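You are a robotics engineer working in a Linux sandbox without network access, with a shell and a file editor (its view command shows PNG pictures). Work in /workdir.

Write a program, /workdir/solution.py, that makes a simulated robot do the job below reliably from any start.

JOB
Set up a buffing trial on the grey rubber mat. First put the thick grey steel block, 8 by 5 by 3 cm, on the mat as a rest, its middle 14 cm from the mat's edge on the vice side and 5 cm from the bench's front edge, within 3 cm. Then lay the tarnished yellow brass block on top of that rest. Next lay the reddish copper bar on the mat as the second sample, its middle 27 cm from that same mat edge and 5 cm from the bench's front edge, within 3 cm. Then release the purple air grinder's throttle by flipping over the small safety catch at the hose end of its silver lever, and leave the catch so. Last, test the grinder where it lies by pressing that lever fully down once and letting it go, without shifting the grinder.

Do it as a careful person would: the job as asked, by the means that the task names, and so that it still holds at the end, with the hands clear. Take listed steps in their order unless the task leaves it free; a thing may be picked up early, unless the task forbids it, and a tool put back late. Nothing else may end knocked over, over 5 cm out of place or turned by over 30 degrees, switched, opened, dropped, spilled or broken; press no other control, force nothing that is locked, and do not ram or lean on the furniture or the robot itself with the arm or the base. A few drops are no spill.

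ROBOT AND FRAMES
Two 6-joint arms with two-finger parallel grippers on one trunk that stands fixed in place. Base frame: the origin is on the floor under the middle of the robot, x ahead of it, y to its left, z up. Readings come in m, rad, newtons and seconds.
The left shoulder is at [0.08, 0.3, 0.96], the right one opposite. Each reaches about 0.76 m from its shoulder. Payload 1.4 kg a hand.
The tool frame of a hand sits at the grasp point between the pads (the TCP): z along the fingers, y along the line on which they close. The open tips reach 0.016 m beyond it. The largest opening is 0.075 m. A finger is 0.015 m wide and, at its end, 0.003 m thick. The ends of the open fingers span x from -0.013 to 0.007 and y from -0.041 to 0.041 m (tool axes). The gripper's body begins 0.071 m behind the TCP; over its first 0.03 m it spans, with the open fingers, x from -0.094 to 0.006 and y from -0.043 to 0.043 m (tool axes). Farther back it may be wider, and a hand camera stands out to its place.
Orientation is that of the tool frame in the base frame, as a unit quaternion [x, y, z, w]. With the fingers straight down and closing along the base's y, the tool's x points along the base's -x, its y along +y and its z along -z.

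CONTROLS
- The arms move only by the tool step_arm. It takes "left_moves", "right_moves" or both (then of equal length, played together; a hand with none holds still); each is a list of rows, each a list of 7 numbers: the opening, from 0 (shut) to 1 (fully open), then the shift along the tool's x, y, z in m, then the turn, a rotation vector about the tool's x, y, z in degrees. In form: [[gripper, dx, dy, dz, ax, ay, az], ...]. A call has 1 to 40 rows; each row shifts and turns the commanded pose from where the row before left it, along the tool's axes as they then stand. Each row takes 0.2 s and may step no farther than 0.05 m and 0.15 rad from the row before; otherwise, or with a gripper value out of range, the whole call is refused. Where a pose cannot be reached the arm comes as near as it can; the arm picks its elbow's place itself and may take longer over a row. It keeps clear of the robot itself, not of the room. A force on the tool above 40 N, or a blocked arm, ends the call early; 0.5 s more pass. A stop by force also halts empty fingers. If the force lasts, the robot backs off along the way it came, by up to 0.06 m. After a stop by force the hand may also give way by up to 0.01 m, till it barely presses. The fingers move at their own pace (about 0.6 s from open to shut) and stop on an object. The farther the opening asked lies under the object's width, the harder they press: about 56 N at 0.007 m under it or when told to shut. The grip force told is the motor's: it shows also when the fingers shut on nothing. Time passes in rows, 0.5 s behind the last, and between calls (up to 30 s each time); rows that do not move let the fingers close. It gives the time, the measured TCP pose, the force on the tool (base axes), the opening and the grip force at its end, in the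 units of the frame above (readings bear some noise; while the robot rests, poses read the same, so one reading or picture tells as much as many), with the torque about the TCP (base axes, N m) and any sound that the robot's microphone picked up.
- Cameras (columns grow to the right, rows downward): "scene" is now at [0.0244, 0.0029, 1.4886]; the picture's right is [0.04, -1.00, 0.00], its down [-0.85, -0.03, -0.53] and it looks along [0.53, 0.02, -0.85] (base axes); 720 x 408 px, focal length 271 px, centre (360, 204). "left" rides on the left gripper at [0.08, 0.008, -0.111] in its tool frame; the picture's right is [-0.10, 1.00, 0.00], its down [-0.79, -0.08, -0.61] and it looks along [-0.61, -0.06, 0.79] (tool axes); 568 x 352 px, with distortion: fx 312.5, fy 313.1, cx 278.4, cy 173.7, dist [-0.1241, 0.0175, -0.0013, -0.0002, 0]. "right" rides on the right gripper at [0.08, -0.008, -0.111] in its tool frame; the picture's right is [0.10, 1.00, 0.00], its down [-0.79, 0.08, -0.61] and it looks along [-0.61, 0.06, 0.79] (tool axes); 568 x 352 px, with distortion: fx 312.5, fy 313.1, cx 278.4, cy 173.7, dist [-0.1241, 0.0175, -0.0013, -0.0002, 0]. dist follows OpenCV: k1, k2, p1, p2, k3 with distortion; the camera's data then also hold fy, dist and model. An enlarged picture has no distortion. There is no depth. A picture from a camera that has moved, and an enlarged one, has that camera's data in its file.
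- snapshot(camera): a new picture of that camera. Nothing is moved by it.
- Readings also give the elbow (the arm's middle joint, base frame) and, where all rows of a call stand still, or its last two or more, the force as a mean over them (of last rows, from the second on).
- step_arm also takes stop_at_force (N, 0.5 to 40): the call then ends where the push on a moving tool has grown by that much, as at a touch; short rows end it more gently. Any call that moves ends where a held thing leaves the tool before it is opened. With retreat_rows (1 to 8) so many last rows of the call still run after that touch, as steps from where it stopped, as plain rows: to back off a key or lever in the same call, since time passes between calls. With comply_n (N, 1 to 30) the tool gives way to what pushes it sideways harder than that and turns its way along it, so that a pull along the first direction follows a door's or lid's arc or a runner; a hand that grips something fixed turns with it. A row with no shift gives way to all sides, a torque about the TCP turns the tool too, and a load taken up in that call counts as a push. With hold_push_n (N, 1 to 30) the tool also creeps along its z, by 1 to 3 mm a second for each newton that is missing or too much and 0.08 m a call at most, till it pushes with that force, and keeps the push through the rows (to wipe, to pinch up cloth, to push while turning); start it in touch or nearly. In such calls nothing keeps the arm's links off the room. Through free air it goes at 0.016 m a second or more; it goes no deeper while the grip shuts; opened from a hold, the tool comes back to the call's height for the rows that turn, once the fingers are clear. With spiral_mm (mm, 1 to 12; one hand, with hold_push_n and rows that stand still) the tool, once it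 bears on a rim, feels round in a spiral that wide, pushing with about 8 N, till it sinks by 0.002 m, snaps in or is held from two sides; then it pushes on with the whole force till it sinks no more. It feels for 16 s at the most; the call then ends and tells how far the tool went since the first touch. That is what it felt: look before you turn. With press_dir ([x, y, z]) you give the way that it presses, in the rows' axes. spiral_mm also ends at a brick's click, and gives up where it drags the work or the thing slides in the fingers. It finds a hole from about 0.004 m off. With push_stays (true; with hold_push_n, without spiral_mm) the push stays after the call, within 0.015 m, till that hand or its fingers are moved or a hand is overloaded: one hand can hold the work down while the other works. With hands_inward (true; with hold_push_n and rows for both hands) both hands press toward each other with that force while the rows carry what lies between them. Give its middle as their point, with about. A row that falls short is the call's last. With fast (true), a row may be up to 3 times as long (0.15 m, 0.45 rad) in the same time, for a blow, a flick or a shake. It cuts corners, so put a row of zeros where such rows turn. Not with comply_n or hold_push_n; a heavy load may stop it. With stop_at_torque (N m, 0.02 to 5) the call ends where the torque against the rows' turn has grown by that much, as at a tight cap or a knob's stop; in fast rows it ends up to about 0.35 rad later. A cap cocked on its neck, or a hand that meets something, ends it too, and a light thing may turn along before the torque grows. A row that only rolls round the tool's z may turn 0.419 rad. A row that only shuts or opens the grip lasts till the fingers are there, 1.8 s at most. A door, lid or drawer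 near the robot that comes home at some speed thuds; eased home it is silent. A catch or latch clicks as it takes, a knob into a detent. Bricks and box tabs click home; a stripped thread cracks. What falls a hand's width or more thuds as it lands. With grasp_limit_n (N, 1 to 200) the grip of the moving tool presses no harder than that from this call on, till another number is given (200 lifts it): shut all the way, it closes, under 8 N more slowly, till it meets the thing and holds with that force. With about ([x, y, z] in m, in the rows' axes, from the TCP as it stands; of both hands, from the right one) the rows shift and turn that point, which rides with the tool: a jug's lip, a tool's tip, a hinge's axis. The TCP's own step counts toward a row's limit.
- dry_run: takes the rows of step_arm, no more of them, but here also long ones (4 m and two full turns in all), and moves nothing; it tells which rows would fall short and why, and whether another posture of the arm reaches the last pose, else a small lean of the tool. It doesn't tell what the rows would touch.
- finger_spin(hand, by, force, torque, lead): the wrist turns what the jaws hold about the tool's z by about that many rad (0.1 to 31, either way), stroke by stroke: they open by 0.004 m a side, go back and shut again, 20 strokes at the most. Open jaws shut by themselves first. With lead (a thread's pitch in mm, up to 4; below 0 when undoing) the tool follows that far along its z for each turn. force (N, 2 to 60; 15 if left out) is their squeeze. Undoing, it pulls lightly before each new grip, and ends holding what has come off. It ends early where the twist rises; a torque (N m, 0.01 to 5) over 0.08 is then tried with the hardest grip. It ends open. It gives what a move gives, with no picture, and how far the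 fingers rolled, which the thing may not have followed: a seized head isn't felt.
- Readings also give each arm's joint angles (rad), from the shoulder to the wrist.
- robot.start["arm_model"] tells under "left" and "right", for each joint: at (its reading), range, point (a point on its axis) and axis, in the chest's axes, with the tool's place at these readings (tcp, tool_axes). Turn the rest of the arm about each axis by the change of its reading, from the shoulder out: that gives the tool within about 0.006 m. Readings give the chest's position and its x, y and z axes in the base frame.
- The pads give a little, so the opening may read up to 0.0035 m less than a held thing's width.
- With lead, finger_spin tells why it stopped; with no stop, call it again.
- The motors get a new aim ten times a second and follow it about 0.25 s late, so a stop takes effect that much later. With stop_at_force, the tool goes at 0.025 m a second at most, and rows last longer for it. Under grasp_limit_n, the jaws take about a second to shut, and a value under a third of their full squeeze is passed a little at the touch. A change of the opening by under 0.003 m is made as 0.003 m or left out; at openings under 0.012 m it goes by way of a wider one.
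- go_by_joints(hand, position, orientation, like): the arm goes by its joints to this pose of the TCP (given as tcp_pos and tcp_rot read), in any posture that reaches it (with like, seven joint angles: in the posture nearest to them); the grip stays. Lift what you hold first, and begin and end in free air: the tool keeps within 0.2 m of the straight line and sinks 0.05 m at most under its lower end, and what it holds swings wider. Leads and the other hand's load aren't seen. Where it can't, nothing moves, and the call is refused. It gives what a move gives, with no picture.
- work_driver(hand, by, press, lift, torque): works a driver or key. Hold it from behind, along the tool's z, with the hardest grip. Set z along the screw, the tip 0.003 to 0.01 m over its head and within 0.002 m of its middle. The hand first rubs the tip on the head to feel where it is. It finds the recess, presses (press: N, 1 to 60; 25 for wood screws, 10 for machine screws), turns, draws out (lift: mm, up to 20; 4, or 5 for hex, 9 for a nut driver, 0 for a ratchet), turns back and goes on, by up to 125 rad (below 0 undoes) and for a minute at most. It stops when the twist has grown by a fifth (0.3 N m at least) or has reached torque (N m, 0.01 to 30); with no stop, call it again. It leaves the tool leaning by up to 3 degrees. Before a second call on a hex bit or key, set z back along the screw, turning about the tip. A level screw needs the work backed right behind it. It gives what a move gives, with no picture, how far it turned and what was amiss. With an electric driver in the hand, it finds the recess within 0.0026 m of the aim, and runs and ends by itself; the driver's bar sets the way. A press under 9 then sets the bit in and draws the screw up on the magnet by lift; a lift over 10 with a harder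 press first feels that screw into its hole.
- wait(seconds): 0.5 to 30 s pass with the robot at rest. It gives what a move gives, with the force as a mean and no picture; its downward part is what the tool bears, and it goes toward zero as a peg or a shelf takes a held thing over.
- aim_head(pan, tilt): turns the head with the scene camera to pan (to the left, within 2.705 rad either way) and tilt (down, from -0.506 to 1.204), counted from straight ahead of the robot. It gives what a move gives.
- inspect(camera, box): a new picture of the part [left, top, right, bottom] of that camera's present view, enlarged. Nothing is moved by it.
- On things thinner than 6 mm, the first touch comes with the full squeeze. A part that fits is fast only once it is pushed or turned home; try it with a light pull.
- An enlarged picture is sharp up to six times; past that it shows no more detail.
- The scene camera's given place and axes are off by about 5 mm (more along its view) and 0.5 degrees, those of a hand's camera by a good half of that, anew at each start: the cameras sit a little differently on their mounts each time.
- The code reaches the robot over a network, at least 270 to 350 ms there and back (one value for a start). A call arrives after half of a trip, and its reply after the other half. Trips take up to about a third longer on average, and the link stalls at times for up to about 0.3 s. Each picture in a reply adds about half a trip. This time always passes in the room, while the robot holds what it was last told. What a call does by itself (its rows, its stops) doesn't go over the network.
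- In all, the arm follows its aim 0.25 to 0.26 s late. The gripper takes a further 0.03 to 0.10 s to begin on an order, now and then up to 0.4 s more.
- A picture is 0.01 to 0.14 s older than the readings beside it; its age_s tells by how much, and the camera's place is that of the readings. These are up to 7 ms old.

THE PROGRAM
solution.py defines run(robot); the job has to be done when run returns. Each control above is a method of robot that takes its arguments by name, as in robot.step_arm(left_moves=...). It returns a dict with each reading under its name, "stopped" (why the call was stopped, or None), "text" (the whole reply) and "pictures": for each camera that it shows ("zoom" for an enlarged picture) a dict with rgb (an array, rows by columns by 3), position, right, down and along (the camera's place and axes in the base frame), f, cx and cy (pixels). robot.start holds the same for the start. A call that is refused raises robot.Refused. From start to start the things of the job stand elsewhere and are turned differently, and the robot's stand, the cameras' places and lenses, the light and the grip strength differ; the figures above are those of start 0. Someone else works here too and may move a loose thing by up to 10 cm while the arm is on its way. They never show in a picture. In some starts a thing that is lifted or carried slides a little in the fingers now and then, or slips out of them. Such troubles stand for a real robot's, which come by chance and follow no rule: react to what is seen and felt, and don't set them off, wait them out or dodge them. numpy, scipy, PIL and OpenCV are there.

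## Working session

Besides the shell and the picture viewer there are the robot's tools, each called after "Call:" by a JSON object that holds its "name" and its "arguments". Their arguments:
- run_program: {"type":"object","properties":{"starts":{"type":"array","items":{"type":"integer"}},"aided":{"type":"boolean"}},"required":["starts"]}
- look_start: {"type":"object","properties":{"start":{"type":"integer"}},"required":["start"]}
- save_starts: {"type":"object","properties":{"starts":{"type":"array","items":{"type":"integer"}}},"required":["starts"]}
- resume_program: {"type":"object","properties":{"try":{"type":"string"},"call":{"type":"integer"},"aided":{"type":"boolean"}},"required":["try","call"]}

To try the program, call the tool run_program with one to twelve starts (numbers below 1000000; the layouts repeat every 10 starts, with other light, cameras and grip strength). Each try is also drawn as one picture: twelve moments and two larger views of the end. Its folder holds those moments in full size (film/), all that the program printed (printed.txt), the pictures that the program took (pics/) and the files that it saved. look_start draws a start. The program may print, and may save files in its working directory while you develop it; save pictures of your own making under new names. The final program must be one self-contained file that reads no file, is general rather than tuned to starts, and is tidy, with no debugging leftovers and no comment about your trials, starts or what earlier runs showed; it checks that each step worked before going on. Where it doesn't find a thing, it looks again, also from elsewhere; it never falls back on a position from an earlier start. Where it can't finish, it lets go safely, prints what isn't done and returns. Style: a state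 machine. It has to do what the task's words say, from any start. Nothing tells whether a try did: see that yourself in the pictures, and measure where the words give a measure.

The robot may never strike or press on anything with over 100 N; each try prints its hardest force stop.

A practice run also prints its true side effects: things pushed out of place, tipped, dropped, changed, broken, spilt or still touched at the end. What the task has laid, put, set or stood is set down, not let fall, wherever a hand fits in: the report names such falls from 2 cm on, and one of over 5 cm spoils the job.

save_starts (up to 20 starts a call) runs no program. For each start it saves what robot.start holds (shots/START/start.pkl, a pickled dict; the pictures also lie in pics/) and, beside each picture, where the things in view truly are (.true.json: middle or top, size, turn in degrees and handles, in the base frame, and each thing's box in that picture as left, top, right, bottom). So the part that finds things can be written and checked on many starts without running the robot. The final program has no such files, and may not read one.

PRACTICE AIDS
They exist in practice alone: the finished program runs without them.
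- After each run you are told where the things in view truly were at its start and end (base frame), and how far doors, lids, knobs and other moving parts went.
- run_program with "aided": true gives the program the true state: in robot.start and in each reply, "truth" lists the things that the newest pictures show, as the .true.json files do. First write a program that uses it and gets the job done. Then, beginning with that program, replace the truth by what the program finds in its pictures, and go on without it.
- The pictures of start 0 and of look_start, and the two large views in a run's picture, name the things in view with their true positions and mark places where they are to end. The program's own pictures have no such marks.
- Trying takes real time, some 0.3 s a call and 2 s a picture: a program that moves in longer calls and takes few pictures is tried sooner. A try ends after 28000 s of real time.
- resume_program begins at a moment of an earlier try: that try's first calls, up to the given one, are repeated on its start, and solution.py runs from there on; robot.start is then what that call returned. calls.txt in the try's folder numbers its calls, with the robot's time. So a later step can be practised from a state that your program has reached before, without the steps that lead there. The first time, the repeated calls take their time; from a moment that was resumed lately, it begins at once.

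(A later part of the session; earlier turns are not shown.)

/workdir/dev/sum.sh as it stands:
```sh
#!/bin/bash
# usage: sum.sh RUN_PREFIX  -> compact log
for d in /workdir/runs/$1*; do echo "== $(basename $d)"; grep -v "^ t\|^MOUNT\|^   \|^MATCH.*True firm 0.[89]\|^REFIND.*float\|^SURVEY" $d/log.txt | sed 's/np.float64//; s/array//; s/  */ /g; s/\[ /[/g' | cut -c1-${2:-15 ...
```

Call:
{"name": "run_program", "arguments": {"starts": [50,57,58,59,51,56], "aided": true}}

```text
start 50: the program ran to its end; ended at 375 s after 168 calls; force stops 0; side effects: none; picture: runs/039_start50/film.png
truly, at the start (base frame, m): rough steel block middle [0.453, 0.228, 0.895], turned -55.0 degrees; rubber bench mat top [0.475, -0.16, 0.888], turned -90.0 degrees; tarnished brass block middle [0.605, 0.217, 0.89], turned 121.0 degrees; tarnished copper bar middle [0.508, 0.307, 0.888], turned 0.0 degrees; throttle lever middle [0.551, 0.001, 0.942], turned to -0.0 degrees (shut 0.0, open 10.0); vice handle middle [0.274, 0.438, 0.933], turned to -39.4 degrees (shut 0.0, open 360.0); vice jaw middle [0.368, 0.438, 0.955], slid to -0.0004 (shut -0.036, open 0.07); vice tommy bar middle [0.271, 0.48, 0.882], slid to -0.0 (shut 0.0, open 0.132); air hose coupler middle [0.53, -0.097, 0.908], turned -12.0 degrees; fine buffing disc middle [0.585, 0.157, 0.909], turned -12.0 degrees; grinder spindle middle [0.581, 0.136, 0.909], turned to 0.0 degrees (shut 0.0, open 360.0); coupler locking sleeve middle [0.534, -0.076, 0.908], slid to -0.0 (shut 0.0, open 0.005); rubber bench mat middle [0.631, -0.244, 0.884], turned -91.0 degrees; lamp power switch middle [0.379, 0.0, 0.767], turned to 14.0 degrees (shut -14.0, open 14.0); air die grinder middle [0.552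, 0.007, 0.912], turned -12.0 degrees; stainless rag can middle [0.7, 0.34, 0.971], turned -90.0 degrees
truly, at the end (base frame, m): rough steel block middle [0.445, -0.026, 0.903], turned -76.0 degrees; rubber bench mat top [0.475, -0.16, 0.888], turned -90.0 degrees; tarnished brass block middle [0.446, -0.029, 0.928], turned 105.0 degrees; tarnished copper bar middle [0.446, -0.158, 0.896], turned -60.0 degrees; throttle lever middle [0.549, 0.002, 0.943], turned to -0.0 degrees (shut 0.0, open 10.0); vice handle middle [0.274, 0.438, 0.933], turned to -39.4 degrees (shut 0.0, open 360.0); vice tommy bar middle [0.271, 0.48, 0.882], slid to -0.0 (shut 0.0, open 0.132); aluminium workpiece middle [0.38, 0.435, 1.023], turned -90.0 degrees; vice jaw middle [0.368, 0.438, 0.955], slid to -0.0004 (shut -0.036, open 0.07)
truly, parts that move: throttle lever turns from 0 (shut) to 10 (open) degrees: -0 at the start, -0 to -0 on the way, -0 at the end; vice handle turns from 0 (shut) to 360 (open) degrees: -39.4 at the start, -39.4 to -39.4 on the way, -39.4 at the end; vice jaw slides from -36 (shut) to 70 (open) mm: -0.4 at the start, -0.4 to -0.4 on the way, -0.4 at the end; vice tommy bar slides from 0 (shut) to 132 (open) mm: -0 at the start, -0 to -0 on the way, -0 at the end; grinder spindle turns from 0 (shut) to 360 (open) degrees: 0 at the start, 0 to 13723.7 on the way, 13723.7 at the end; coupler locking sleeve slides from 0 (shut) to 5 (open) mm: -0 at the start, -0 to -0 on the way, -0 at the end; lamp power switch turns from -14 (shut) to 14 (open) degrees: 14 at the start, 14 to 14 on the way, 14 at the end; throttle safety catch turns from 0 (shut) to 65 (open) degrees: -0 at the start, -0 to 64.8 on the way, 64.8 at the end
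All done.

start 57: the program ran to its end; ended at 379 s after 172 calls; force stops 0; side effects: none; picture: runs/039_start57/film.png
truly, at the start (base frame, m): rough steel block middle [0.452, 0.2, 0.895], turned -15.0 degrees; rubber bench mat top [0.475, -0.16, 0.888], turned -90.0 degrees; tarnished brass block middle [0.562, 0.218, 0.89], turned 98.0 degrees; tarnished copper bar middle [0.486, 0.315, 0.888], turned 0.0 degrees; throttle lever middle [0.551, 0.001, 0.942], turned to -0.0 degrees (shut 0.0, open 10.0); vice handle middle [0.274, 0.438, 0.933], turned to -39.4 degrees (shut 0.0, open 360.0); vice jaw middle [0.368, 0.438, 0.955], slid to -0.0004 (shut -0.036, open 0.07); vice tommy bar middle [0.271, 0.48, 0.882], slid to -0.0 (shut 0.0, open 0.132); air hose coupler middle [0.53, -0.097, 0.908], turned -12.0 degrees; fine buffing disc middle [0.585, 0.157, 0.909], turned -12.0 degrees; grinder spindle middle [0.581, 0.136, 0.909], turned to 0.0 degrees (shut 0.0, open 360.0); coupler locking sleeve middle [0.534, -0.076, 0.908], slid to -0.0 (shut 0.0, open 0.005); lamp power switch middle [0.379, 0.0, 0.767], turned to 14.0 degrees (shut -14.0, open 14.0); rubber bench mat middle [0.631, -0.244, 0.884], turned -91.0 degrees; air die grinder middle [0.552, 0.007, 0.912], turned -12.0 degrees; steel bushing middle [0.675, 0.138, 0.888], turned -90.0 degrees
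truly, at the end (base frame, m): rough steel block middle [0.446, -0.024, 0.903], turned -91.0 degrees; rubber bench mat top [0.475, -0.16, 0.888], turned -90.0 degrees; tarnished brass block middle [0.447, -0.027, 0.928], turned 113.0 degrees; tarnished copper bar middle [0.447, -0.141, 0.896], turned -69.0 degrees; throttle lever middle [0.549, 0.002, 0.943], turned to -0.0 degrees (shut 0.0, open 10.0); vice handle middle [0.274, 0.438, 0.933], turned to -39.4 degrees (shut 0.0, open 360.0); vice tommy bar middle [0.271, 0.48, 0.882], slid to -0.0 (shut 0.0, open 0.132); aluminium workpiece middle [0.38, 0.435, 1.023], turned -90.0 degrees; vice jaw middle [0.368, 0.438, 0.955], slid to -0.0004 (shut -0.036, open 0.07)
truly, parts that move: throttle lever turns from 0 (shut) to 10 (open) degrees: -0 at the start, -0 to -0 on the way, -0 at the end; vice handle turns from 0 (shut) to 360 (open) degrees: -39.4 at the start, -39.4 to -39.4 on the way, -39.4 at the end; vice jaw slides from -36 (shut) to 70 (open) mm: -0.4 at the start, -0.4 to -0.4 on the way, -0.4 at the end; vice tommy bar slides from 0 (shut) to 132 (open) mm: -0 at the start, -0 to -0 on the way, -0 at the end; grinder spindle turns from 0 (shut) to 360 (open) degrees: 0 at the start, 0 to 12273.3 on the way, 12273.3 at the end; coupler locking sleeve slides from 0 (shut) to 5 (open) mm: -0 at the start, -0 to -0 on the way, -0 at the end; lamp power switch turns from -14 (shut) to 14 (open) degrees: 14 at the start, 14 to 14 on the way, 14 at the end; throttle safety catch turns from 0 (shut) to 65 (open) degrees: -0 at the start, -0 to 64.9 on the way, 64.6 at the end
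All done.

start 58: the program ran to its end; ended at 412 s after 190 calls; force stops 0; side effects: none; picture: runs/039_start58/film.png
truly, at the start (base frame, m): rough steel block middle [0.49, 0.217, 0.895], turned -100.0 degrees; rubber bench mat top [0.525, -0.16, 0.888], turned -90.0 degrees; tarnished brass block middle [0.587, 0.221, 0.89], turned -116.0 degrees; tarnished copper bar middle [0.618, 0.291, 0.888], turned 0.0 degrees; throttle lever middle [0.601, 0.001, 0.942], turned to -0.0 degrees (shut 0.0, open 10.0); vice jaw middle [0.418, 0.438, 0.955], slid to -0.0004 (shut -0.036, open 0.07); vice handle middle [0.324, 0.438, 0.933], turned to -39.4 degrees (shut 0.0, open 360.0); vice tommy bar middle [0.321, 0.48, 0.882], slid to -0.0 (shut 0.0, open 0.132); air hose coupler middle [0.58, -0.097, 0.908], turned -12.0 degrees; fine buffing disc middle [0.635, 0.157, 0.909], turned -12.0 degrees; grinder spindle middle [0.631, 0.136, 0.909], turned to 0.0 degrees (shut 0.0, open 360.0); rubber bench mat middle [0.681, -0.244, 0.884], turned -91.0 degrees; coupler locking sleeve middle [0.584, -0.076, 0.908], slid to -0.0 (shut 0.0, open 0.005); lamp power switch middle [0.429, 0.0, 0.767], turned to 14.0 degrees (shut -14.0, open 14.0); air die grinder middle [0.602, 0.007, 0.912], turned -12.0 degrees; stainless rag can middle [0.75, 0.34, 0.971], turned -90.0 degrees
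truly, at the end (base frame, m): rough steel block middle [0.498, -0.026, 0.903], turned 96.0 degrees; rubber bench mat top [0.525, -0.16, 0.888], turned -90.0 degrees; tarnished brass block middle [0.502, -0.024, 0.928], turned -91.0 degrees; tarnished copper bar middle [0.501, -0.158, 0.896], turned -69.0 degrees; throttle safety catch middle [0.589, -0.022, 0.944], turned to 64.8 degrees (shut 0.0, open 65.0); throttle lever middle [0.596, 0.003, 0.943], turned to -0.0 degrees (shut 0.0, open 10.0); vice handle middle [0.324, 0.438, 0.933], turned to -39.4 degrees (shut 0.0, open 360.0); vice tommy bar middle [0.321, 0.48, 0.882], slid to -0.0 (shut 0.0, open 0.132); aluminium workpiece middle [0.43, 0.435, 1.023], turned -90.0 degrees; vice jaw middle [0.418, 0.438, 0.955], slid to -0.0004 (shut -0.036, open 0.07)
truly, parts that move: throttle lever turns from 0 (shut) to 10 (open) degrees: -0 at the start, -0 to -0 on the way, -0 at the end; vice jaw slides from -36 (shut) to 70 (open) mm: -0.4 at the start, -0.4 to -0.4 on the way, -0.4 at the end; vice handle turns from 0 (shut) to 360 (open) degrees: -39.4 at the start, -39.4 to -39.4 on the way, -39.4 at the end; vice tommy bar slides from 0 (shut) to 132 (open) mm: -0 at the start, -0 to -0 on the way, -0 at the end; grinder spindle turns from 0 (shut) to 360 (open) degrees: 0 at the start, 0 to 13154.1 on the way, 13154.1 at the end; coupler locking sleeve slides from 0 (shut) to 5 (open) mm: -0 at the start, -0 to -0 on the way, -0 at the end; lamp power switch turns from -14 (shut) to 14 (open) degrees: 14 at the start, 14 to 14 on the way, 14 at the end; throttle safety catch turns from 0 (shut) to 65 (open) degrees: -0 at the start, -0 to 64.8 on the way, 64.8 at the end
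grip: the copper is not in the hand
All done.

start 59: the program ran to its end; ended at 443 s after 194 calls; force stops 0; side effects: none; picture: runs/039_start59/film.png
truly, at the start (base frame, m): rough steel block middle [0.486, 0.148, 0.895], turned 71.0 degrees; rubber bench mat top [0.525, -0.21, 0.888], turned -90.0 degrees; tarnished brass block middle [0.638, 0.162, 0.89], turned -15.0 degrees; throttle lever middle [0.601, -0.049, 0.942], turned to -0.0 degrees (shut 0.0, open 10.0); vice jaw middle [0.418, 0.388, 0.955], slid to -0.0004 (shut -0.036, open 0.07); vice handle middle [0.324, 0.388, 0.933], turned to -39.4 degrees (shut 0.0, open 360.0); vice tommy bar middle [0.321, 0.43, 0.882], slid to -0.0 (shut 0.0, open 0.132); air hose coupler middle [0.58, -0.147, 0.908], turned -12.0 degrees; coupler locking sleeve middle [0.584, -0.126, 0.908], slid to -0.0 (shut 0.0, open 0.005); fine buffing disc middle [0.635, 0.107, 0.909], turned -12.0 degrees; lamp power switch middle [0.429, -0.05, 0.767], turned to 14.0 degrees (shut -14.0, open 14.0); grinder spindle middle [0.631, 0.086, 0.909], turned to 0.0 degrees (shut 0.0, open 360.0); rubber bench mat middle [0.681, -0.294, 0.884], turned -91.0 degrees; air die grinder middle [0.602, -0.043, 0.912], turned -12.0 degrees; steel bushing middle [0.725, 0.088, 0.888], turned -90.0 degrees; stainless rag can middle [0.75, 0.29, 0.971], turned -90.0 degrees
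truly, at the end (base frame, m): rough steel block middle [0.505, -0.08, 0.903], turned -82.0 degrees; rubber bench mat top [0.525, -0.21, 0.888], turned -90.0 degrees; tarnished brass block middle [0.506, -0.081, 0.928], turned -67.0 degrees; tarnished copper bar middle [0.498, -0.208, 0.896], turned 59.0 degrees; throttle lever middle [0.605, -0.05, 0.942], turned to -0.0 degrees (shut 0.0, open 10.0); vice handle middle [0.324, 0.388, 0.933], turned to -39.4 degrees (shut 0.0, open 360.0); vice tommy bar middle [0.321, 0.43, 0.882], slid to -0.0 (shut 0.0, open 0.132); aluminium workpiece middle [0.43, 0.385, 1.023], turned -90.0 degrees; vice jaw middle [0.418, 0.388, 0.955], slid to -0.0004 (shut -0.036, open 0.07)
truly, parts that move: throttle lever turns from 0 (shut) to 10 (open) degrees: -0 at the start, -0 to -0 on the way, -0 at the end; vice jaw slides from -36 (shut) to 70 (open) mm: -0.4 at the start, -0.4 to -0.4 on the way, -0.4 at the end; vice handle turns from 0 (shut) to 360 (open) degrees: -39.4 at the start, -39.4 to -39.4 on the way, -39.4 at the end; vice tommy bar slides from 0 (shut) to 132 (open) mm: -0 at the start, -0 to -0 on the way, -0 at the end; coupler locking sleeve slides from 0 (shut) to 5 (open) mm: -0 at the start, -0 to -0 on the way, -0 at the end; lamp power switch turns from -14 (shut) to 14 (open) degrees: 14 at the start, 14 to 14 on the way, 14 at the end; grinder spindle turns from 0 (shut) to 360 (open) degrees: 0 at the start, 0 to 15714.1 on the way, 15714.1 at the end; throttle safety catch turns from 0 (shut) to 65 (open) degrees: -0 at the start, -0 to 65 on the way, 64.4 at the end
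All done.

start 51: the program ran to its end; ended at 470 s after 221 calls; force stops 0; side effects: none; picture: runs/039_start51/film.png
truly, at the start (base frame, m): rough steel block middle [0.488, 0.159, 0.895], turned -40.0 degrees; rubber bench mat top [0.525, -0.21, 0.888], turned -90.0 degrees; tarnished brass block middle [0.622, 0.182, 0.89], turned 45.0 degrees; tarnished copper bar middle [0.588, 0.26, 0.888], turned 0.0 degrees; throttle lever middle [0.601, -0.049, 0.942], turned to -0.0 degrees (shut 0.0, open 10.0); vice jaw middle [0.418, 0.388, 0.955], slid to -0.0004 (shut -0.036, open 0.07); vice handle middle [0.324, 0.388, 0.933], turned to -39.4 degrees (shut 0.0, open 360.0); vice tommy bar middle [0.321, 0.43, 0.882], slid to -0.0 (shut 0.0, open 0.132); air hose coupler middle [0.58, -0.147, 0.908], turned -12.0 degrees; coupler locking sleeve middle [0.584, -0.126, 0.908], slid to -0.0 (shut 0.0, open 0.005); fine buffing disc middle [0.635, 0.107, 0.909], turned -12.0 degrees; grinder spindle middle [0.631, 0.086, 0.909], turned to 0.0 degrees (shut 0.0, open 360.0); lamp power switch middle [0.429, -0.05, 0.767], turned to 14.0 degrees (shut -14.0, open 14.0); rubber bench mat middle [0.681, -0.294, 0.884], turned -91.0 degrees; air die grinder middle [0.602, -0.043, 0.912], turned -12.0 degrees; steel bushing middle [0.725, 0.088, 0.888], turned -90.0 degrees
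truly, at the end (base frame, m): rough steel block middle [0.5, -0.078, 0.903], turned -75.0 degrees; rubber bench mat top [0.525, -0.21, 0.888], turned -90.0 degrees; tarnished brass block middle [0.503, -0.09, 0.928], turned -61.0 degrees; tarnished copper bar middle [0.491, -0.205, 0.896], turned 58.0 degrees; throttle lever middle [0.605, -0.05, 0.943], turned to -0.0 degrees (shut 0.0, open 10.0); vice handle middle [0.324, 0.388, 0.933], turned to -39.4 degrees (shut 0.0, open 360.0); vice tommy bar middle [0.321, 0.43, 0.882], slid to -0.0 (shut 0.0, open 0.132); aluminium workpiece middle [0.43, 0.385, 1.023], turned -90.0 degrees; vice jaw middle [0.418, 0.388, 0.955], slid to -0.0004 (shut -0.036, open 0.07)
truly, parts that move: throttle lever turns from 0 (shut) to 10 (open) degrees: -0 at the start, -0 to -0 on the way, -0 at the end; vice jaw slides from -36 (shut) to 70 (open) mm: -0.4 at the start, -0.4 to -0.4 on the way, -0.4 at the end; vice handle turns from 0 (shut) to 360 (open) degrees: -39.4 at the start, -39.4 to -39.4 on the way, -39.4 at the end; vice tommy bar slides from 0 (shut) to 132 (open) mm: -0 at the start, -0 to -0 on the way, -0 at the end; coupler locking sleeve slides from 0 (shut) to 5 (open) mm: -0 at the start, -0 to -0 on the way, -0 at the end; grinder spindle turns from 0 (shut) to 360 (open) degrees: 0 at the start, 0 to 12016.6 on the way, 12016.6 at the end; lamp power switch turns from -14 (shut) to 14 (open) degrees: 14 at the start, 14 to 14 on the way, 14 at the end; throttle safety catch turns from 0 (shut) to 65 (open) degrees: -0 at the start, -0 to 64.6 on the way, 64.6 at the end
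All done.

start 56: the program ran to its end; ended at 283 s after 118 calls; force stops 0; side effects: none; picture: runs/039_start56/film.png
truly, at the start (base frame, m): rough steel block middle [0.498, 0.153, 0.895], turned -85.0 degrees; rubber bench mat top [0.525, -0.21, 0.888], turned -90.0 degrees; tarnished brass block middle [0.582, 0.153, 0.89], turned -8.0 degrees; throttle lever middle [0.601, -0.049, 0.942], turned to -0.0 degrees (shut 0.0, open 10.0); vice jaw middle [0.418, 0.388, 0.955], slid to -0.0004 (shut -0.036, open 0.07); air hose coupler middle [0.58, -0.147, 0.908], turned -12.0 degrees; coupler locking sleeve middle [0.584, -0.126, 0.908], slid to -0.0 (shut 0.0, open 0.005); fine buffing disc middle [0.635, 0.107, 0.909], turned -12.0 degrees; grinder spindle middle [0.631, 0.086, 0.909], turned to 0.0 degrees (shut 0.0, open 360.0); lamp power switch middle [0.429, -0.05, 0.767], turned to 14.0 degrees (shut -14.0, open 14.0); rubber bench mat middle [0.681, -0.294, 0.884], turned -91.0 degrees; air die grinder middle [0.602, -0.043, 0.912], turned -12.0 degrees; steel bushing middle [0.725, 0.088, 0.888], turned -90.0 degrees; stainless rag can middle [0.75, 0.29, 0.971], turned -90.0 degrees; broad file middle [0.785, -0.407, 0.896], turned -88.0 degrees; drilled steel strap middle [0.771, 0.133, 0.881], turned -129.0 degrees
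truly, at the end (base frame, m): rough steel block middle [0.501, -0.074, 0.903], turned 82.0 degrees; rubber bench mat top [0.525, -0.21, 0.888], turned -90.0 degrees; tarnished brass block middle [0.542, 0.222, 0.89], turned -6.0 degrees; tarnished copper bar middle [0.564, 0.261, 0.888], turned 0.0 degrees; throttle lever middle [0.601, -0.049, 0.942], turned to -0.0 degrees (shut 0.0, open 10.0); vice handle middle [0.324, 0.388, 0.933], turned to -39.4 degrees (shut 0.0, open 360.0); vice tommy bar middle [0.321, 0.43, 0.882], slid to -0.0 (shut 0.0, open 0.132); aluminium workpiece middle [0.43, 0.385, 1.023], turned -90.0 degrees; vice jaw middle [0.418, 0.388, 0.955], slid to -0.0004 (shut -0.036, open 0.07)
truly, parts that move: throttle lever turns from 0 (shut) to 10 (open) degrees: -0 at the start, -0 to -0 on the way, -0 at the end; vice jaw slides from -36 (shut) to 70 (open) mm: -0.4 at the start, -0.4 to -0.4 on the way, -0.4 at the end; coupler locking sleeve slides from 0 (shut) to 5 (open) mm: -0 at the start, -0 to -0 on the way, -0 at the end; grinder spindle turns from 0 (shut) to 360 (open) degrees: 0 at the start, 0 to 0 on the way, 0 at the end; lamp power switch turns from -14 (shut) to 14 (open) degrees: 14 at the start, 14 to 14 on the way, 14 at the end; vice handle turns from 0 (shut) to 360 (open) degrees: -39.4 at the start, -39.4 to -39.4 on the way, -39.4 at the end; vice tommy bar slides from 0 (shut) to 132 (open) mm: -0 at the start, -0 to -0 on the way, -0 at the end; throttle safety catch turns from 0 (shut) to 65 (open) degrees: -0 at the start, -0 to -0 on the way, -0 at the end
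reach: the brass is no longer where it was
choose: no safe way was found to move the brass
choose: no safe way was found to move the brass
choose: no safe way was found to move the brass
choose: no safe way was found to move the brass
Not done: brass, copper, catch, lever
```

```bash
cd /workdir; wc -l src/*.py; cat src/h_plan.py
```

```text
  116 src/a_head.py
  152 src/b_view.py
  331 src/c_find.py
  172 src/d_body.py
  184 src/e_arm.py
  231 src/f_bench.py
  138 src/g_sight.py
  277 src/h_plan.py
   72 src/i_tool.py
  307 src/j_job.py
 1980 total

# ---------------------------------------------------------------- planning

TILTS = np.radians([15, 22, 29, 35, 40, 45, 49, 53])
# Ways to meet a piece that is not square to the hand: (skew about the upright, sideways lean).
SLANTS = np.radians([(0, 0), (10, 0), (-10, 0), (20, 0), (-20, 0), (0, 6), (0, -6), (0, 12), (0, -12),
                     (12, 7), (12, -7), (-12, 7), (-12, -7), (22, 11), (22, -11), (-22, 11), (-22, -11)])
SLACKS = (0.0105, 0.006)  # between each open finger and the piece
TIP_GAP = 0.003
STANDOFF = 0.06
LIFT = 0.03
MOST_SAG = 0.104  # an arm that hangs farther below its command counts as blocked
CHANCE = np.random.default_rng(0)


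@dataclass
class Grip:
    """A way to hold a piece: heading in quarter turns from its length, and tilt. If the hand comes
    skewed or leaning, the closing pads turn the piece square to them."""
    arm: Arm
    quarter: int
    tilt: float
    skew: float = 0.0
    lean: float = 0.0
    slack: float = SLACKS[0]

    def square(self):
        return Grip(self.arm, self.quarter, self.tilt)

    def width(self, size):
        return size[1 - self.quarter % 2]

    def span(self, size):
        """The opening at which the fingers just pass the piece."""
        return self.width(size) / np.cos(self.skew) + 0.036 * np.tan(abs(self.skew)) + 0.6 * size[2] * abs(self.lean)

    def opening(self, size):
        return min(FULL_OPENING, self.span(size) + 2 * self.slack)

    def poses(self, bench, boxes):
        """Where the tool stands when it holds each of these boxes."""
        size, centres = boxes[0].size, np.array([box.pose.p for box in boxes])
        R = aimed(np.array([box.pose.yaw for box in boxes]) + self.quarter * np.pi / 2 + self.skew, self.tilt, self.lean)
        half = self.opening(size) / 2
        floor = centres[:, 2] - size[2] / 2 + TIP_GAP
        for side in (-1, 1):
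            floor = np.maximum(floor, bench.level(centres + side * half * R[..., 1], 0.006) + TIP_GAP / 2)
        top = centres[:, 2] + size[2] / 2
        tips = np.maximum(floor + half * abs(np.sin(self.lean)), top - 0.03)
        p = np.column_stack([centres[:, :2], (tips + top) / 2])
        return p + R[..., 2] * ((tips - (R @ TIP)[:, 2] - p[:, 2]) / R[:, 2, 2])[:, None], R

    def pose(self, bench, box):
        return Pose(*(stack[0] for stack in self.poses(bench, [box])))

    def squared(self, box):
        return Box(Pose(box.pose.p, yawed(box.pose.yaw + self.skew)), box.size)

    def load(self, bench, box):
        """The piece in the tool frame once the pads have closed on it."""
        place = self.pose(bench, box).to_local(box.pose.p) * (1, 0, 1)
        return Box(Pose(place, aimed(self.quarter * np.pi / 2, self.tilt).T), box.size)


@dataclass
class Move:
    name: str
    grip: Grip
    source: Box
    target: Box


def varied(costs, amount):
    """The costs with some chance mixed in, so that a retry takes another way."""
    return costs + amount * CHANCE.random(np.shape(costs))


def standing_off(pose, distance=STANDOFF):
    return pose.moved(-distance * pose.R[:, 2])


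def reach_costs(spare):
    return np.where(spare > 0.008, (np.maximum(0.04 - spare, 0) / 0.016) ** 2, np.inf)


def contact_costs(arm, bench, p, R, opening, without):
    """How awkward it is to bring the fingertips to each pose along the tool's axis; inf if unsafe."""
    spare = np.minimum.reduce([arm.solve(at, R)[0] for at in (p, p + LIFT * UP, p - STANDOFF * R[..., 2])])
    costs = reach_costs(spare)
    ok = np.isfinite(costs)
    if ok.any():
        p, R, balls = p[ok], R[ok], hand_balls(opening)
        gap = clearance([bench.slab()] + bench.things(), p, R, balls[balls[:, 2] < -0.06])
        for back in (0.0, STANDOFF / 2, STANDOFF):
            at = p - back * R[..., 2]
            gap = np.minimum(gap, clearance(bench.things(without), at, R, balls, arm.solve(at, R)[1], 0.02))
        behind = clearance([bench.clutter()], p, R, balls)
        costs[ok] += np.where(gap < 0.002, np.inf, (np.maximum(0.02 - gap, 0) / 0.006) ** 2 + (np.minimum(behind, 0) / 0.015) ** 2)
    return costs


def slant_cost(grip, size):
    slack = (grip.opening(size) - grip.span(size)) / 2
    tight = (max(0.01 - slack, 0) / 0.0025) ** 2 if slack > 0.0055 else np.inf
    return tight + ((grip.tilt - 0.55) / 0.5) ** 2 + (grip.skew / 0.19) ** 2 + (grip.lean / 0.1) ** 2


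def grip_costs(bench, name, grip, boxes):
    """How awkward it is to hold the piece in this grip at each of the boxes; inf if unsafe."""
    size = boxes[0].size
    p, R = grip.poses(bench, boxes)
    sag = grip.arm.linkage.sag(*grip.arm.as_read(p + LIFT * UP, R), WEIGHTS[name])
    without = (name, "steel") if boxes[0].bottom > MAT_Z + 0.01 else (name,)
    return (contact_costs(grip.arm, bench, p, R, grip.opening(size), without)
            + np.where(sag < MOST_SAG, (np.maximum(sag - 0.08, 0) / 0.01) ** 2, np.inf) + slant_cost(grip, size))


def best_pick(bench, name, grip):
    """The cost and the slant at which this grip takes up the piece best."""
    source, best = bench.pieces[name], (np.inf, grip)
    if grip.arm.solve(*grip.poses(bench, [source]))[0][0] < -0.07:
        return best
    for slack, (skew, lean) in itertools.product(SLACKS, SLANTS):
        slanted = Grip(grip.arm, grip.quarter, grip.tilt, skew, lean, slack)
        if slant_cost(slanted, source.size) >= best[0]:
            continue
        cost = grip_costs(bench, name, slanted, [source])[0]
        if lean and cost < best[0]:
            level = grip.pose(bench, slanted.squared(source))
            cost += reach_costs(grip.arm.solve(level.p + LIFT * UP, level.R)[0])
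        if cost < best[0]:
            best = cost, slanted
    return best


def room_costs(bench, name, boxes):
    """How tight each box lies to the other things and to the bench's front edge."""
    things = bench.things((name, "steel") if boxes[0].bottom > MAT_Z + 0.01 else (name,))
    costs = []
    for box in boxes:
        points = box_balls(box)[:, :3]
        gap = min(other.distance(points).min() for other in things)
        front = bench.edge.to_local(points)[:, 0].min()
        costs.append(np.inf if gap < 0.004 else (max(0.025 - gap, 0) / 0.009) ** 2 + (max(0.02 - front, 0) / 0.008) ** 2)
    return np.array(costs)


def lying(size, place, level, yaws):
    return [Box(flat_pose(*place[:2], level + size[2] / 2, yaw), size) for yaw in yaws]


def goal_boxes(bench, name):
    """The piece at its goal, turned every way, and what speaks against each."""
    size, yaws = bench.pieces[name].size, np.radians(np.arange(0, 360, 7.5))
    if name == "brass":
        steel = bench.pieces["steel"]
        boxes = lying(size, steel.pose.p, steel.top, steel.pose.yaw + yaws)
        return boxes, room_costs(bench, name, boxes) + 4 * np.sin(yaws) ** 2
    boxes = lying(size, bench.goal(name), MAT_Z, bench.edge.yaw + yaws)
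    for box in boxes:
        overhang = 0.01 - bench.edge.to_local(box.corners())[:, 0].min()
        box.pose = box.pose.moved(max(overhang, 0) * bench.edge.R[:, 0])
    return boxes, room_costs(bench, name, boxes)


def spare_boxes(bench, name):
    """Free places where the piece can wait, clear of the mat's side edge."""
    size, boxes = bench.pieces[name].size, []
    for x, y in itertools.product((0.05, 0.085), (0.14, 0.09, 0.045, -0.035, -0.06, -0.21, -0.3)):
        place = bench.edge.to_world((x, y, 0))
        boxes += lying(size, place, float(bench.level(place)), np.radians(np.arange(0, 360, 15)))
    boxes = [box for box in boxes if not np.ptp(bench.level(box.corners()))]
    costs = room_costs(bench, name, boxes)
    return [box for box, cost in zip(boxes, costs) if cost < 8], costs[costs < 8]


def plan_move(bench, arms, takers, name, retries, aside=False):
    """The best way for one of the takers to bring a piece to its goal; or else to a spare place,
    from which one of the arms can bring it there."""
    source = bench.pieces[name]
    grips = [Grip(arm, quarter, tilt) for arm in arms for quarter in range(4) for tilt in TILTS
             if source.size[1 - quarter % 2] < FULL_OPENING]
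    picks, slanted = zip(*(best_pick(bench, name, grip) if grip.arm in takers else (np.inf, grip) for grip in grips))
    picks = varied(np.array(picks), 2 * retries)[:, None]
    targets, costs = goal_boxes(bench, name)
    puts = np.array([grip_costs(bench, name, grip, targets) for grip in grips]) + costs
    total = picks + puts + (np.inf if aside else 0)
    if total.min() > 10:
        stops, costs = spare_boxes(bench, name)
        if stops:
            table = np.array([grip_costs(bench, name, grip, stops) for grip in grips])
            onward = 0 if aside else (table + puts.min(axis=1)[:, None]).min(axis=0)
            relay = picks + table + costs + onward
            if relay.min() + 4 < total.min():
                total, targets = relay, stops
    if not np.isfinite(total.min()):
        raise Setback(f"no safe way was found to move the {name}")
    grip, target = np.unravel_index(total.argmin(), total.shape)
    return Move(name, slanted[grip], source, targets[target])


def plan_touch(bench, arms, frames, grasps, opening, retries):
    """The arm, and the best of these poses of the hand in the frame of a part that moves through the frames."""
    p, R, costs = grasps
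    total = np.array([sum(contact_costs(arm, bench, frame.to_world(p), frame.R @ R, opening, ("grinder",))
                          for frame in frames) for arm in arms]) + costs
    if not np.isfinite(total.min()):
        raise Setback("no hand can reach the grinder safely")
    arm, best = np.unravel_index(varied(total, retries).argmin(), total.shape)
    return arms[arm], Pose(p[best], R[best])


def plan_lookout(arm, bench, focus, axes, retries):
    """A pose with room to spare from which the hand's camera sees the focus and what lies around it."""
    heading, tilt = np.arctan2(axes[1, 2], axes[0, 2]), np.arccos(-axes[2, 2])
    swings, tilts, backs = np.array(list(itertools.product(
        np.linspace(-1.2, 1.2, 13), np.linspace(0.25, 0.95, 8), (0.11, 0.135, 0.16)))).T
    R = aimed(heading + swings, tilts)
    p = focus - backs[:, None] * R[..., 2]
    spare, forearm = arm.solve(p, R)
    gap = clearance(bench.things() + [bench.slab()], p, R, hand_balls(FULL_OPENING), forearm, 0.06)
    awkward = 0.008 * np.abs(swings) + 0.02 * np.abs(tilts - min(tilt, 0.6)) + 0.05 * np.abs(backs - 0.125)
    best = np.argmax(np.minimum(gap, 0.032) - varied(awkward, 0.01 * retries) - 2 * np.maximum(0.025 - spare, 0))
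    return Pose(p[best], R[best])


def plan_route(arm, bench, goal, load=None, without=()):
    """Poses that lead clear of everything to the goal; a load stays low and over the bench."""
    start = arm.pose
    balls = hand_balls(arm.width if load else max(arm.width, arm.opening))
    if load:
        balls = np.vstack([balls, box_balls(load)])
    things = bench.things(without) + [bench.slab()]

    def gaps(p, R):
        spare, forearm = arm.solve(p, R)
        gap = clearance(things, p, R, balls, forearm, 0.02 if arm.matched else 0.06)
        gap = np.minimum(gap, clearance([bench.clutter()], p, R, balls) + 0.04)
        off = load is not None and bench.edge.to_local(p)[:, 0] < 0.025
        return np.where((spare < 0) | off, -1.0, np.minimum(gap, 0.002 + 2 * spare))

    first, last = (Rotation.from_matrix(pose.R).as_euler("ZXY") for pose in (start, goal))
    for angles, pose in ((first, start), (last, goal)):
        outward = np.arctan2(*(pose.p - arm.linkage.base)[1::-1])
        angles[0], angles[2] = outward + wrap(angles[0] - outward), wrap(np.pi - angles[2])
    lifts = (0, 0.012, 0.025, 0.04, 0.06, 0.085, 0.12) if load else (0, 0.02, 0.04, 0.065, 0.095, 0.13, 0.17, 0.21)
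    backs = (-0.025, 0, 0.025) if load else (-0.05, 0, 0.05, 0.1)
    nodes = [start, goal]
    distance = np.linalg.norm(goal.p - start.p)
    for share in np.linspace(0, 1, 3 + int(distance / 0.05)):
        twists = {0.0, 0.5, 1.0, share}
        for twist, lift, back in itertools.product(twists, lifts, backs):
            heading, lean, tilt = first + twist * (last - first)
            place = start.p + share * (goal.p - start.p) + lift * UP - back * bench.edge.R[:, 0]
            nodes.append(Pose(place, aimed(heading, tilt, lean)))
    p, R = np.array([node.p for node in nodes]), np.array([node.R for node in nodes])
    room = gaps(p, R)
    apart = np.linalg.norm(p[:, None] - p, axis=-1)
    swing = np.arccos(np.clip((np.einsum("aij,bij->ab", R, R) - 1) / 2, -1, 1))
    height = (p[:, 2] - p[:2, 2].min()) * (25 if load else 0)
    costs = apart * (1 + (height[:, None] + height) / 2) + 0.04 * swing + 0.002
    costs[apart + 0.04 * swing > 0.08] = np.inf

    def eased(places):
        """Near the two ends, no more room is asked for than these have."""
        return (room[:2] + 0.25 * np.linalg.norm(places[:, None] - p[:2], axis=-1)).min(axis=1)

    for wanted in (0.02, 0.013, 0.007, 0.002):
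        def passable(a, b):
            places, axes = between(a, b)
            return (gaps(places, axes) >= np.minimum(wanted, eased(places) - 0.002)).all()
        kept = np.r_[0, 1, 2 + np.flatnonzero(room[2:] >= np.minimum(wanted + 0.002, eased(p[2:])))]
        route = cheapest_route([nodes[k] for k in kept], costs[np.ix_(kept, kept)], passable)
        if route:
            return route
    raise Setback(f"no clear way was found for the {arm.side} hand")
```

```bash
cd /workdir; cat src/j_job.py
```

```text
# ---------------------------------------------------------------- the job

class Job:
    """The state machine: each state is a method that returns the next state, or None at the end."""

    SETBACKS = 16
    SEARCHES = 8
    SPOTS = ((0.11, 0.11), (0.11, -0.08), (0.11, -0.25))  # where a hand looks for what is missing

    def __init__(self, robot):
        self.head = Head(robot)
        self.arms = [Arm(robot, side) for side in ("left", "right")]
        self.arm = None  # the arm that is out over the bench
        self.lookout = None
        self.bench = None
        self.move = None
        self.load = None  # the held piece, in the tool frame
        self.grasp = None  # the hand's pose in the frame of the catch or the lever
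        self.tested = False
        self.setbacks = self.searches = 0
        self.step, self.retries = None, 0

    def run(self):
        state = self.begin
        while state:
            try:
                state = state()
            except Setback as setback:
                print(f"{state.__name__}: {setback}")
                self.setbacks += 1
                self.retries += 1
                state = self.recover if self.setbacks <= self.SETBACKS + 4 else None
        undone = self.undone()
        print("Not done: " + ", ".join(undone) if undone else "All done.")

    def undone(self):
        """The steps that are still open, in their order."""
        bench = self.bench
        steps = {name: bench and bench.in_place(name) for name in SIZES}
        steps["catch"] = bench and bench.lean is not None and bench.lean > CATCH_FLIPPED - 0.17
        steps["lever"] = self.tested
        return [name for name, done in steps.items() if not done]

    # -- states: looking and choosing

    def begin(self):
        for arm in self.arms:
            arm.withdraw()
            arm.set_opening(FULL_OPENING)
            calibrate_mount(arm)
        return self.survey

    def survey(self):
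        self.bench = self.bench or self.head.find_bench()
        self.head.survey(self.bench)
        return self.choose

    def choose(self):
        undone, missing = self.undone(), self.bench.missing()
        if not undone or self.setbacks >= self.SETBACKS:
            return None
        if not missing:
            self.searches = 0
        elif self.searches < self.SEARCHES:
            self.searches += 1
            return self.scout if self.searches % 4 else self.turn_head
        if self.step != undone[0]:
            self.step, self.retries = undone[0], 0
        if (self.step if self.step in SIZES else "grinder") in missing:
            print("Not found: " + ", ".join(missing))
            return None
        if self.step not in SIZES:
            return self.pinch if self.step == "catch" else self.touch
        in_the_way = self.step == "steel" and self.bench.stacked("brass")
        self.move = plan_move(self.bench, self.arms, self.arms, "brass" if in_the_way else self.step, self.retries, in_the_way)
        self.arm = self.move.grip.arm
        return self.reach

    def scout(self):
        """Looks for what is missing with a hand's camera."""
        spot = self.bench.edge.to_world((*self.SPOTS[self.searches % 4 - 1], 0.05))
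        self.arm = min(self.arms, key=lambda arm: np.linalg.norm(spot - arm.linkage.base))
        self.look_out(spot, aimed(np.arctan2(*(spot - self.arm.linkage.base)[1::-1]), 0.3))
        self.bench.note_missing(self.sight(spot), spot)
        self.park()
        return self.choose

    def turn_head(self):
        former = self.bench
        self.bench = self.head.find_bench(self.searches // 4)
        self.bench.pieces, self.bench.lean = former.pieces, former.lean
        return self.survey

    # -- states: moving a piece

    def reach(self):
        arm, name = self.arm, self.move.name
        self.look_out(self.move.source.pose.p, self.pick_pose().R)
        self.sight_piece(name)
        move = self.move = plan_move(self.bench, self.arms, [arm], name, self.retries, name != self.step)
        arm.set_opening(move.grip.opening(move.source.size))
        self.travel(standing_off(self.pick_pose()))
        self.sight_piece(name)
        return self.grip

    def grip(self):
        move, arm, found = self.move, self.arm, self.bench.pieces[self.move.name]
        arm.approach(self.pick_pose())
        self.load = move.grip.load(self.bench, found)
        move.source, move.grip = move.grip.squared(found), move.grip.square()
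        arm.set_opening(0.0)
        self.check_hold()
        level = move.source.pose @ self.load.pose.inverse()
        arm.lift(level, LIFT, WEIGHTS[move.name])
        arm.settle(level.moved(LIFT * UP), 0.006)
        self.check_hold()
        return self.carry

    def carry(self):
        move, arm = self.move, self.arm
        self.travel(standing_off(self.put_pose().moved(LIFT * UP), 0.04))
        self.check_hold()
        view = hand_view(arm)
        self.load = refind_load(arm, view, self.load)
        view.hide(arm.pose.to_world(self.load.corners()), 6)
        if match_hand(arm, view, self.bench, move.target.pose.p, (move.name,)) and move.target.bottom > MAT_Z + 0.01:
            shift = self.refind(view, "steel")
            move.target = Box(move.target.pose.moved(shift * (1, 1, 0)), move.target.size)
        return self.lay

    def lay(self):
        arm, contact = self.arm, self.put_pose()
        arm.close_in(contact.moved(LIFT * UP), step=0.006)
        arm.settle(contact.moved(0.022 * UP), 0.003)
        self.check_hold()
        arm.relax(arm.aims_toward(contact.moved(-0.002 * UP), 1.0, 0.004))
        if arm.pose.p[2] < contact.p[2] - 0.008:
            arm.lower()
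        self.bench.pieces[self.move.name] = self.move.target
        return self.let_go

    def let_go(self):
        opening, self.load = self.move.grip.opening(self.load.size), None
        self.arm.set_opening(opening)
        return self.clear

    # -- states: the grinder

    def pinch(self):
        grinder, lean = self.bench.grinder, max(self.bench.lean, CATCH_LOCKED + 0.07)
        frames = [catch_frame(grinder, angle) for angle in np.linspace(lean, CATCH_FLIPPED, 3)]
        opening = np.interp(lean, (0.1, 0.6), (0.02, 0.01))
        self.arm, self.grasp = plan_touch(self.bench, self.arms, frames, catch_grasps(), opening, self.retries)
        contact = frames[0] @ self.grasp
        self.come_over(contact, opening, 0.02 * frames[0].R[:, 2])
        self.arm.close_in(contact)
        self.steer_to(contact)
        self.arm.set_opening(0.0)
        if not 0.0005 < self.arm.width < 0.006:
            self.arm.set_opening(opening)
            raise Setback("the catch is not between the fingertips")
        self.bench.lean = lean
        return self.flip

    def flip(self):
        grinder, lean = self.bench.grinder, self.bench.lean
        try:
            lean = twist_catch(self.arm, grinder, catch_frame(grinder, lean) @ self.grasp, lean)
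            self.bench.lean = CATCH_FLIPPED if self.arm.clicked else None
        finally:
            leave_catch(self.arm, grinder, lean)
        return self.clear

    def touch(self):
        grinder = self.bench.grinder
        frames = level_frames(grinder, [0]) + [lever_frame(righted(grinder), LEVER_TRAVEL)]
        self.arm, self.grasp = plan_touch(self.bench, self.arms, frames, lever_grasps(), FULL_OPENING, self.retries)
        contact = frames[0] @ self.grasp
        self.come_over(contact, FULL_OPENING, 0.015 * UP)
        self.arm.close_in(contact, step=0.004)
        return self.press

    def press(self):
        arm = self.arm
        try:
            stroke_lever(arm, feel_lever(arm, self.bench.grinder, self.grasp), self.grasp)
        finally:
            self.tested = arm.clicked
            arm.relax(arm.aims_toward(arm.pose.moved(0.07 * UP), 1.0, 0.018))
        if not self.tested:
            raise Setback("the lever did not click")
        return self.clear

    # -- states: getting clear

    def clear(self):
        self.park()
        return self.survey

    def recover(self):
        """What is still held is taken back to where it lay, or failing that lowered where it is."""
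        if not self.arm:
            return self.survey if self.setbacks <= self.SETBACKS else None
        if self.load and self.holds():
            if self.arm.push.any() and self.move.target is not self.move.source:
                self.move.target = self.move.source
                return self.carry
            self.arm.relax()
            self.arm.lower()
            return self.let_go
        self.arm.relax()
        return self.let_go if self.load else self.clear

    # -- shared by the states

    def pick_pose(self):
        return self.move.grip.pose(self.bench, self.bench.pieces[self.move.name])

    def put_pose(self):
        move = self.move
        pose = move.grip.pose(self.bench, move.target)
        held = Box(pose @ self.load.pose, self.load.size)
        shift = move.target.pose.p - held.pose.p
        shift[2] = move.target.bottom - held.corners()[:, 2].min()
        return pose.moved(shift)

    def travel(self, goal):
        without = (self.move.name,) if self.load else ()
        self.arm.follow(plan_route(self.arm, self.bench, goal, self.load, without), 0.018 if self.load else 0.03)

    def park(self):
        arm = self.arm
        back = standing_off(arm.pose, 0.05).moved(0.012 * UP)
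        if arm.tip[2] < MAT_Z + 0.1 and arm.solve(back.p, back.R)[0] > 0.002:
            arm.follow([back], 0.012)
        try:
            self.travel(arm.parked())
        except Setback:
            self.travel(self.lookout)
            self.travel(arm.parked())
        if not arm.matched:
            arm.error = np.zeros(6)
        arm.matched, self.arm = False, None

    def look_out(self, focus, axes):
        self.lookout = plan_lookout(self.arm, self.bench, focus, axes, self.retries)
        self.arm.set_opening(FULL_OPENING)
        self.travel(self.lookout)

    def sight(self, focus, view=None):
        view = view or hand_view(self.arm)
        if not match_hand(self.arm, view, self.bench, focus):
            self.arm.matched = False
            raise Setback("the hand's picture does not match the bench")
        return view

    def refind(self, view, name):
        """Takes a piece's place from the hand's picture; gives how far that is from the known one."""
        known, found = self.bench.pieces[name], refind_piece(view, self.bench, name)
        if not found or np.linalg.norm(found.pose.p - known.pose.p) > 0.012:
            self.bench.pieces[name] = found or known
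            raise Setback(f"the {name} is no longer where it was")
        self.bench.pieces[name] = found
        return found.pose.p - known.pose.p

    def sight_piece(self, name):
        self.refind(self.sight(self.bench.pieces[name].pose.p), name)

    def sight_grinder(self, focus):
        """Close up, the stack may hide the grinder; then the last sighting has to do."""
        view = hand_view(self.arm)
        if self.arm.matched and self.bench.grinder_support(view)[1] < 0.2:
            return
        if self.bench.grinder_support(self.sight(focus, view))[0] < 0.6:
            raise Setback("the grinder is no longer where it was")

    def come_over(self, contact, opening, rise):
        """Brings the fingertips to hover over a part of the grinder."""
        grinder, arm, hover = self.bench.grinder, self.arm, contact.moved(rise)
        self.look_out(grinder.to_world((-0.03, 0.04, 0)), contact.R)
        self.sight_grinder(grinder.p)
        arm.set_opening(opening)
        self.travel(standing_off(hover, 0.015).moved(0.01 * UP))
        arm.close_in(hover)
        self.sight_grinder(contact.p)
        arm.settle(hover)

    def steer_to(self, goal):
        """Corrects the hand by sight until it is seen to be at the goal."""
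        for _ in range(5):
            self.sight_grinder(goal.p)
            if np.linalg.norm(self.arm.pose.p - goal.p) < 0.002:
                return
            self.arm.close_in(goal, 0.8)

    def holds(self):
        return abs(self.arm.width + 0.001 - self.move.grip.width(self.load.size)) < 0.006

    def check_hold(self):
        if not self.holds():
            raise Setback(f"the {self.move.name} is not in the hand")


def run(robot):
    Job(robot).run()
```

```bash
cd /workdir; dev/sum.sh 039 | grep -v "^PLAN\|^LOAD" | cut -c1-220 | head -120
```

```text
== 039_start50
TOUCH left [-90. 0. 129.]
TOUCH left [-7.4 -81. 180. ]
PRINT All done.
SURVEY d27 14s g (([158.3, -88.2, 29. ]), '77 roll -2 lean 47') steel[48.3 -141.4 23. ]-77 brass[49.3 -143.4 48. ]-76 copper[51.3 -272.3 16. ]-60
 t369.9
== 039_start51
TOUCH left [-90. 0. 117.]
TOUCH left [-7.4 -81. 180. ]
PRINT All done.
SURVEY d31 14s g (([161.2, -91.4, 29. ]), '80 roll 3 lean 48') steel[54.7 -143.7 23. ]-74 brass[56.4 -156.4 48. ]-62 copper[45.3 -271.3 16. ]58
 t462.5
== 039_start56
REFIND brass None
PRINT reach: the brass is no longer where it was
PRINT choose: no safe way was found to move the brass
PRINT Not done: brass, copper, catch, lever
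SURVEY d20 23s g (([157.6, -89.2, 29. ]), '77 roll -0 lean -15') steel[53.7 -139. 23. ]82 brass[91.5 155.8 10. ]-7 copper[113.1 194.5 8. ]-0
 t216.1
== 039_start57
MATCH d17 True firm 0.70 err [9.3 -10.4 -14.9][2.2 3.3 -2.7] 2.3s
TOUCH left [-90. 0. 133.]
TOUCH left [-7.4 -81. 180. ]
PRINT All done.
SURVEY d27 15s g (([156.8, -88.1, 29. ]), '77 roll -3 lean 48') steel[47.8 -137.6 23. ]89 brass[48.7 -140.9 48. ]-67 copper[49.4 -253.9 16. ]-69
 t374.1
== 039_start58
MATCH d15 True firm 0.71 err [8.2 6.5 4.2][-2.5 -2.4 -0.1] 3.1s
PRINT grip: the copper is not in the hand
TOUCH left [-90. 0. 119.]
TOUCH left [-7.4 -81. 180. ]
PRINT All done.
SURVEY d28 9s g (([156.7, -88.7, 29. ]), '73 roll 0 lean 48') steel[51. -142.6 23. ]-84 brass[55.3 -140.1 48. ]89 copper[56.1 -274.7 16. ]-69
 t407.1
== 039_start59
TOUCH right [-90. 0. 117.]
TOUCH left [-7.4 -81. 180. ]
MATCH d29 True firm 0.78 err [-8.4 -1.2 2.4][-1. -0.3 2.7] 1.7s
PRINT All done.
SURVEY d30 11s g (([158.9, -90.3, 29. ]), '78 roll 3 lean 49') steel[56.7 -145.1 23. ]-82 brass[57.2 -146.1 48. ]-66 copper[49.7 -272.7 16. ]60
 t436.7
```

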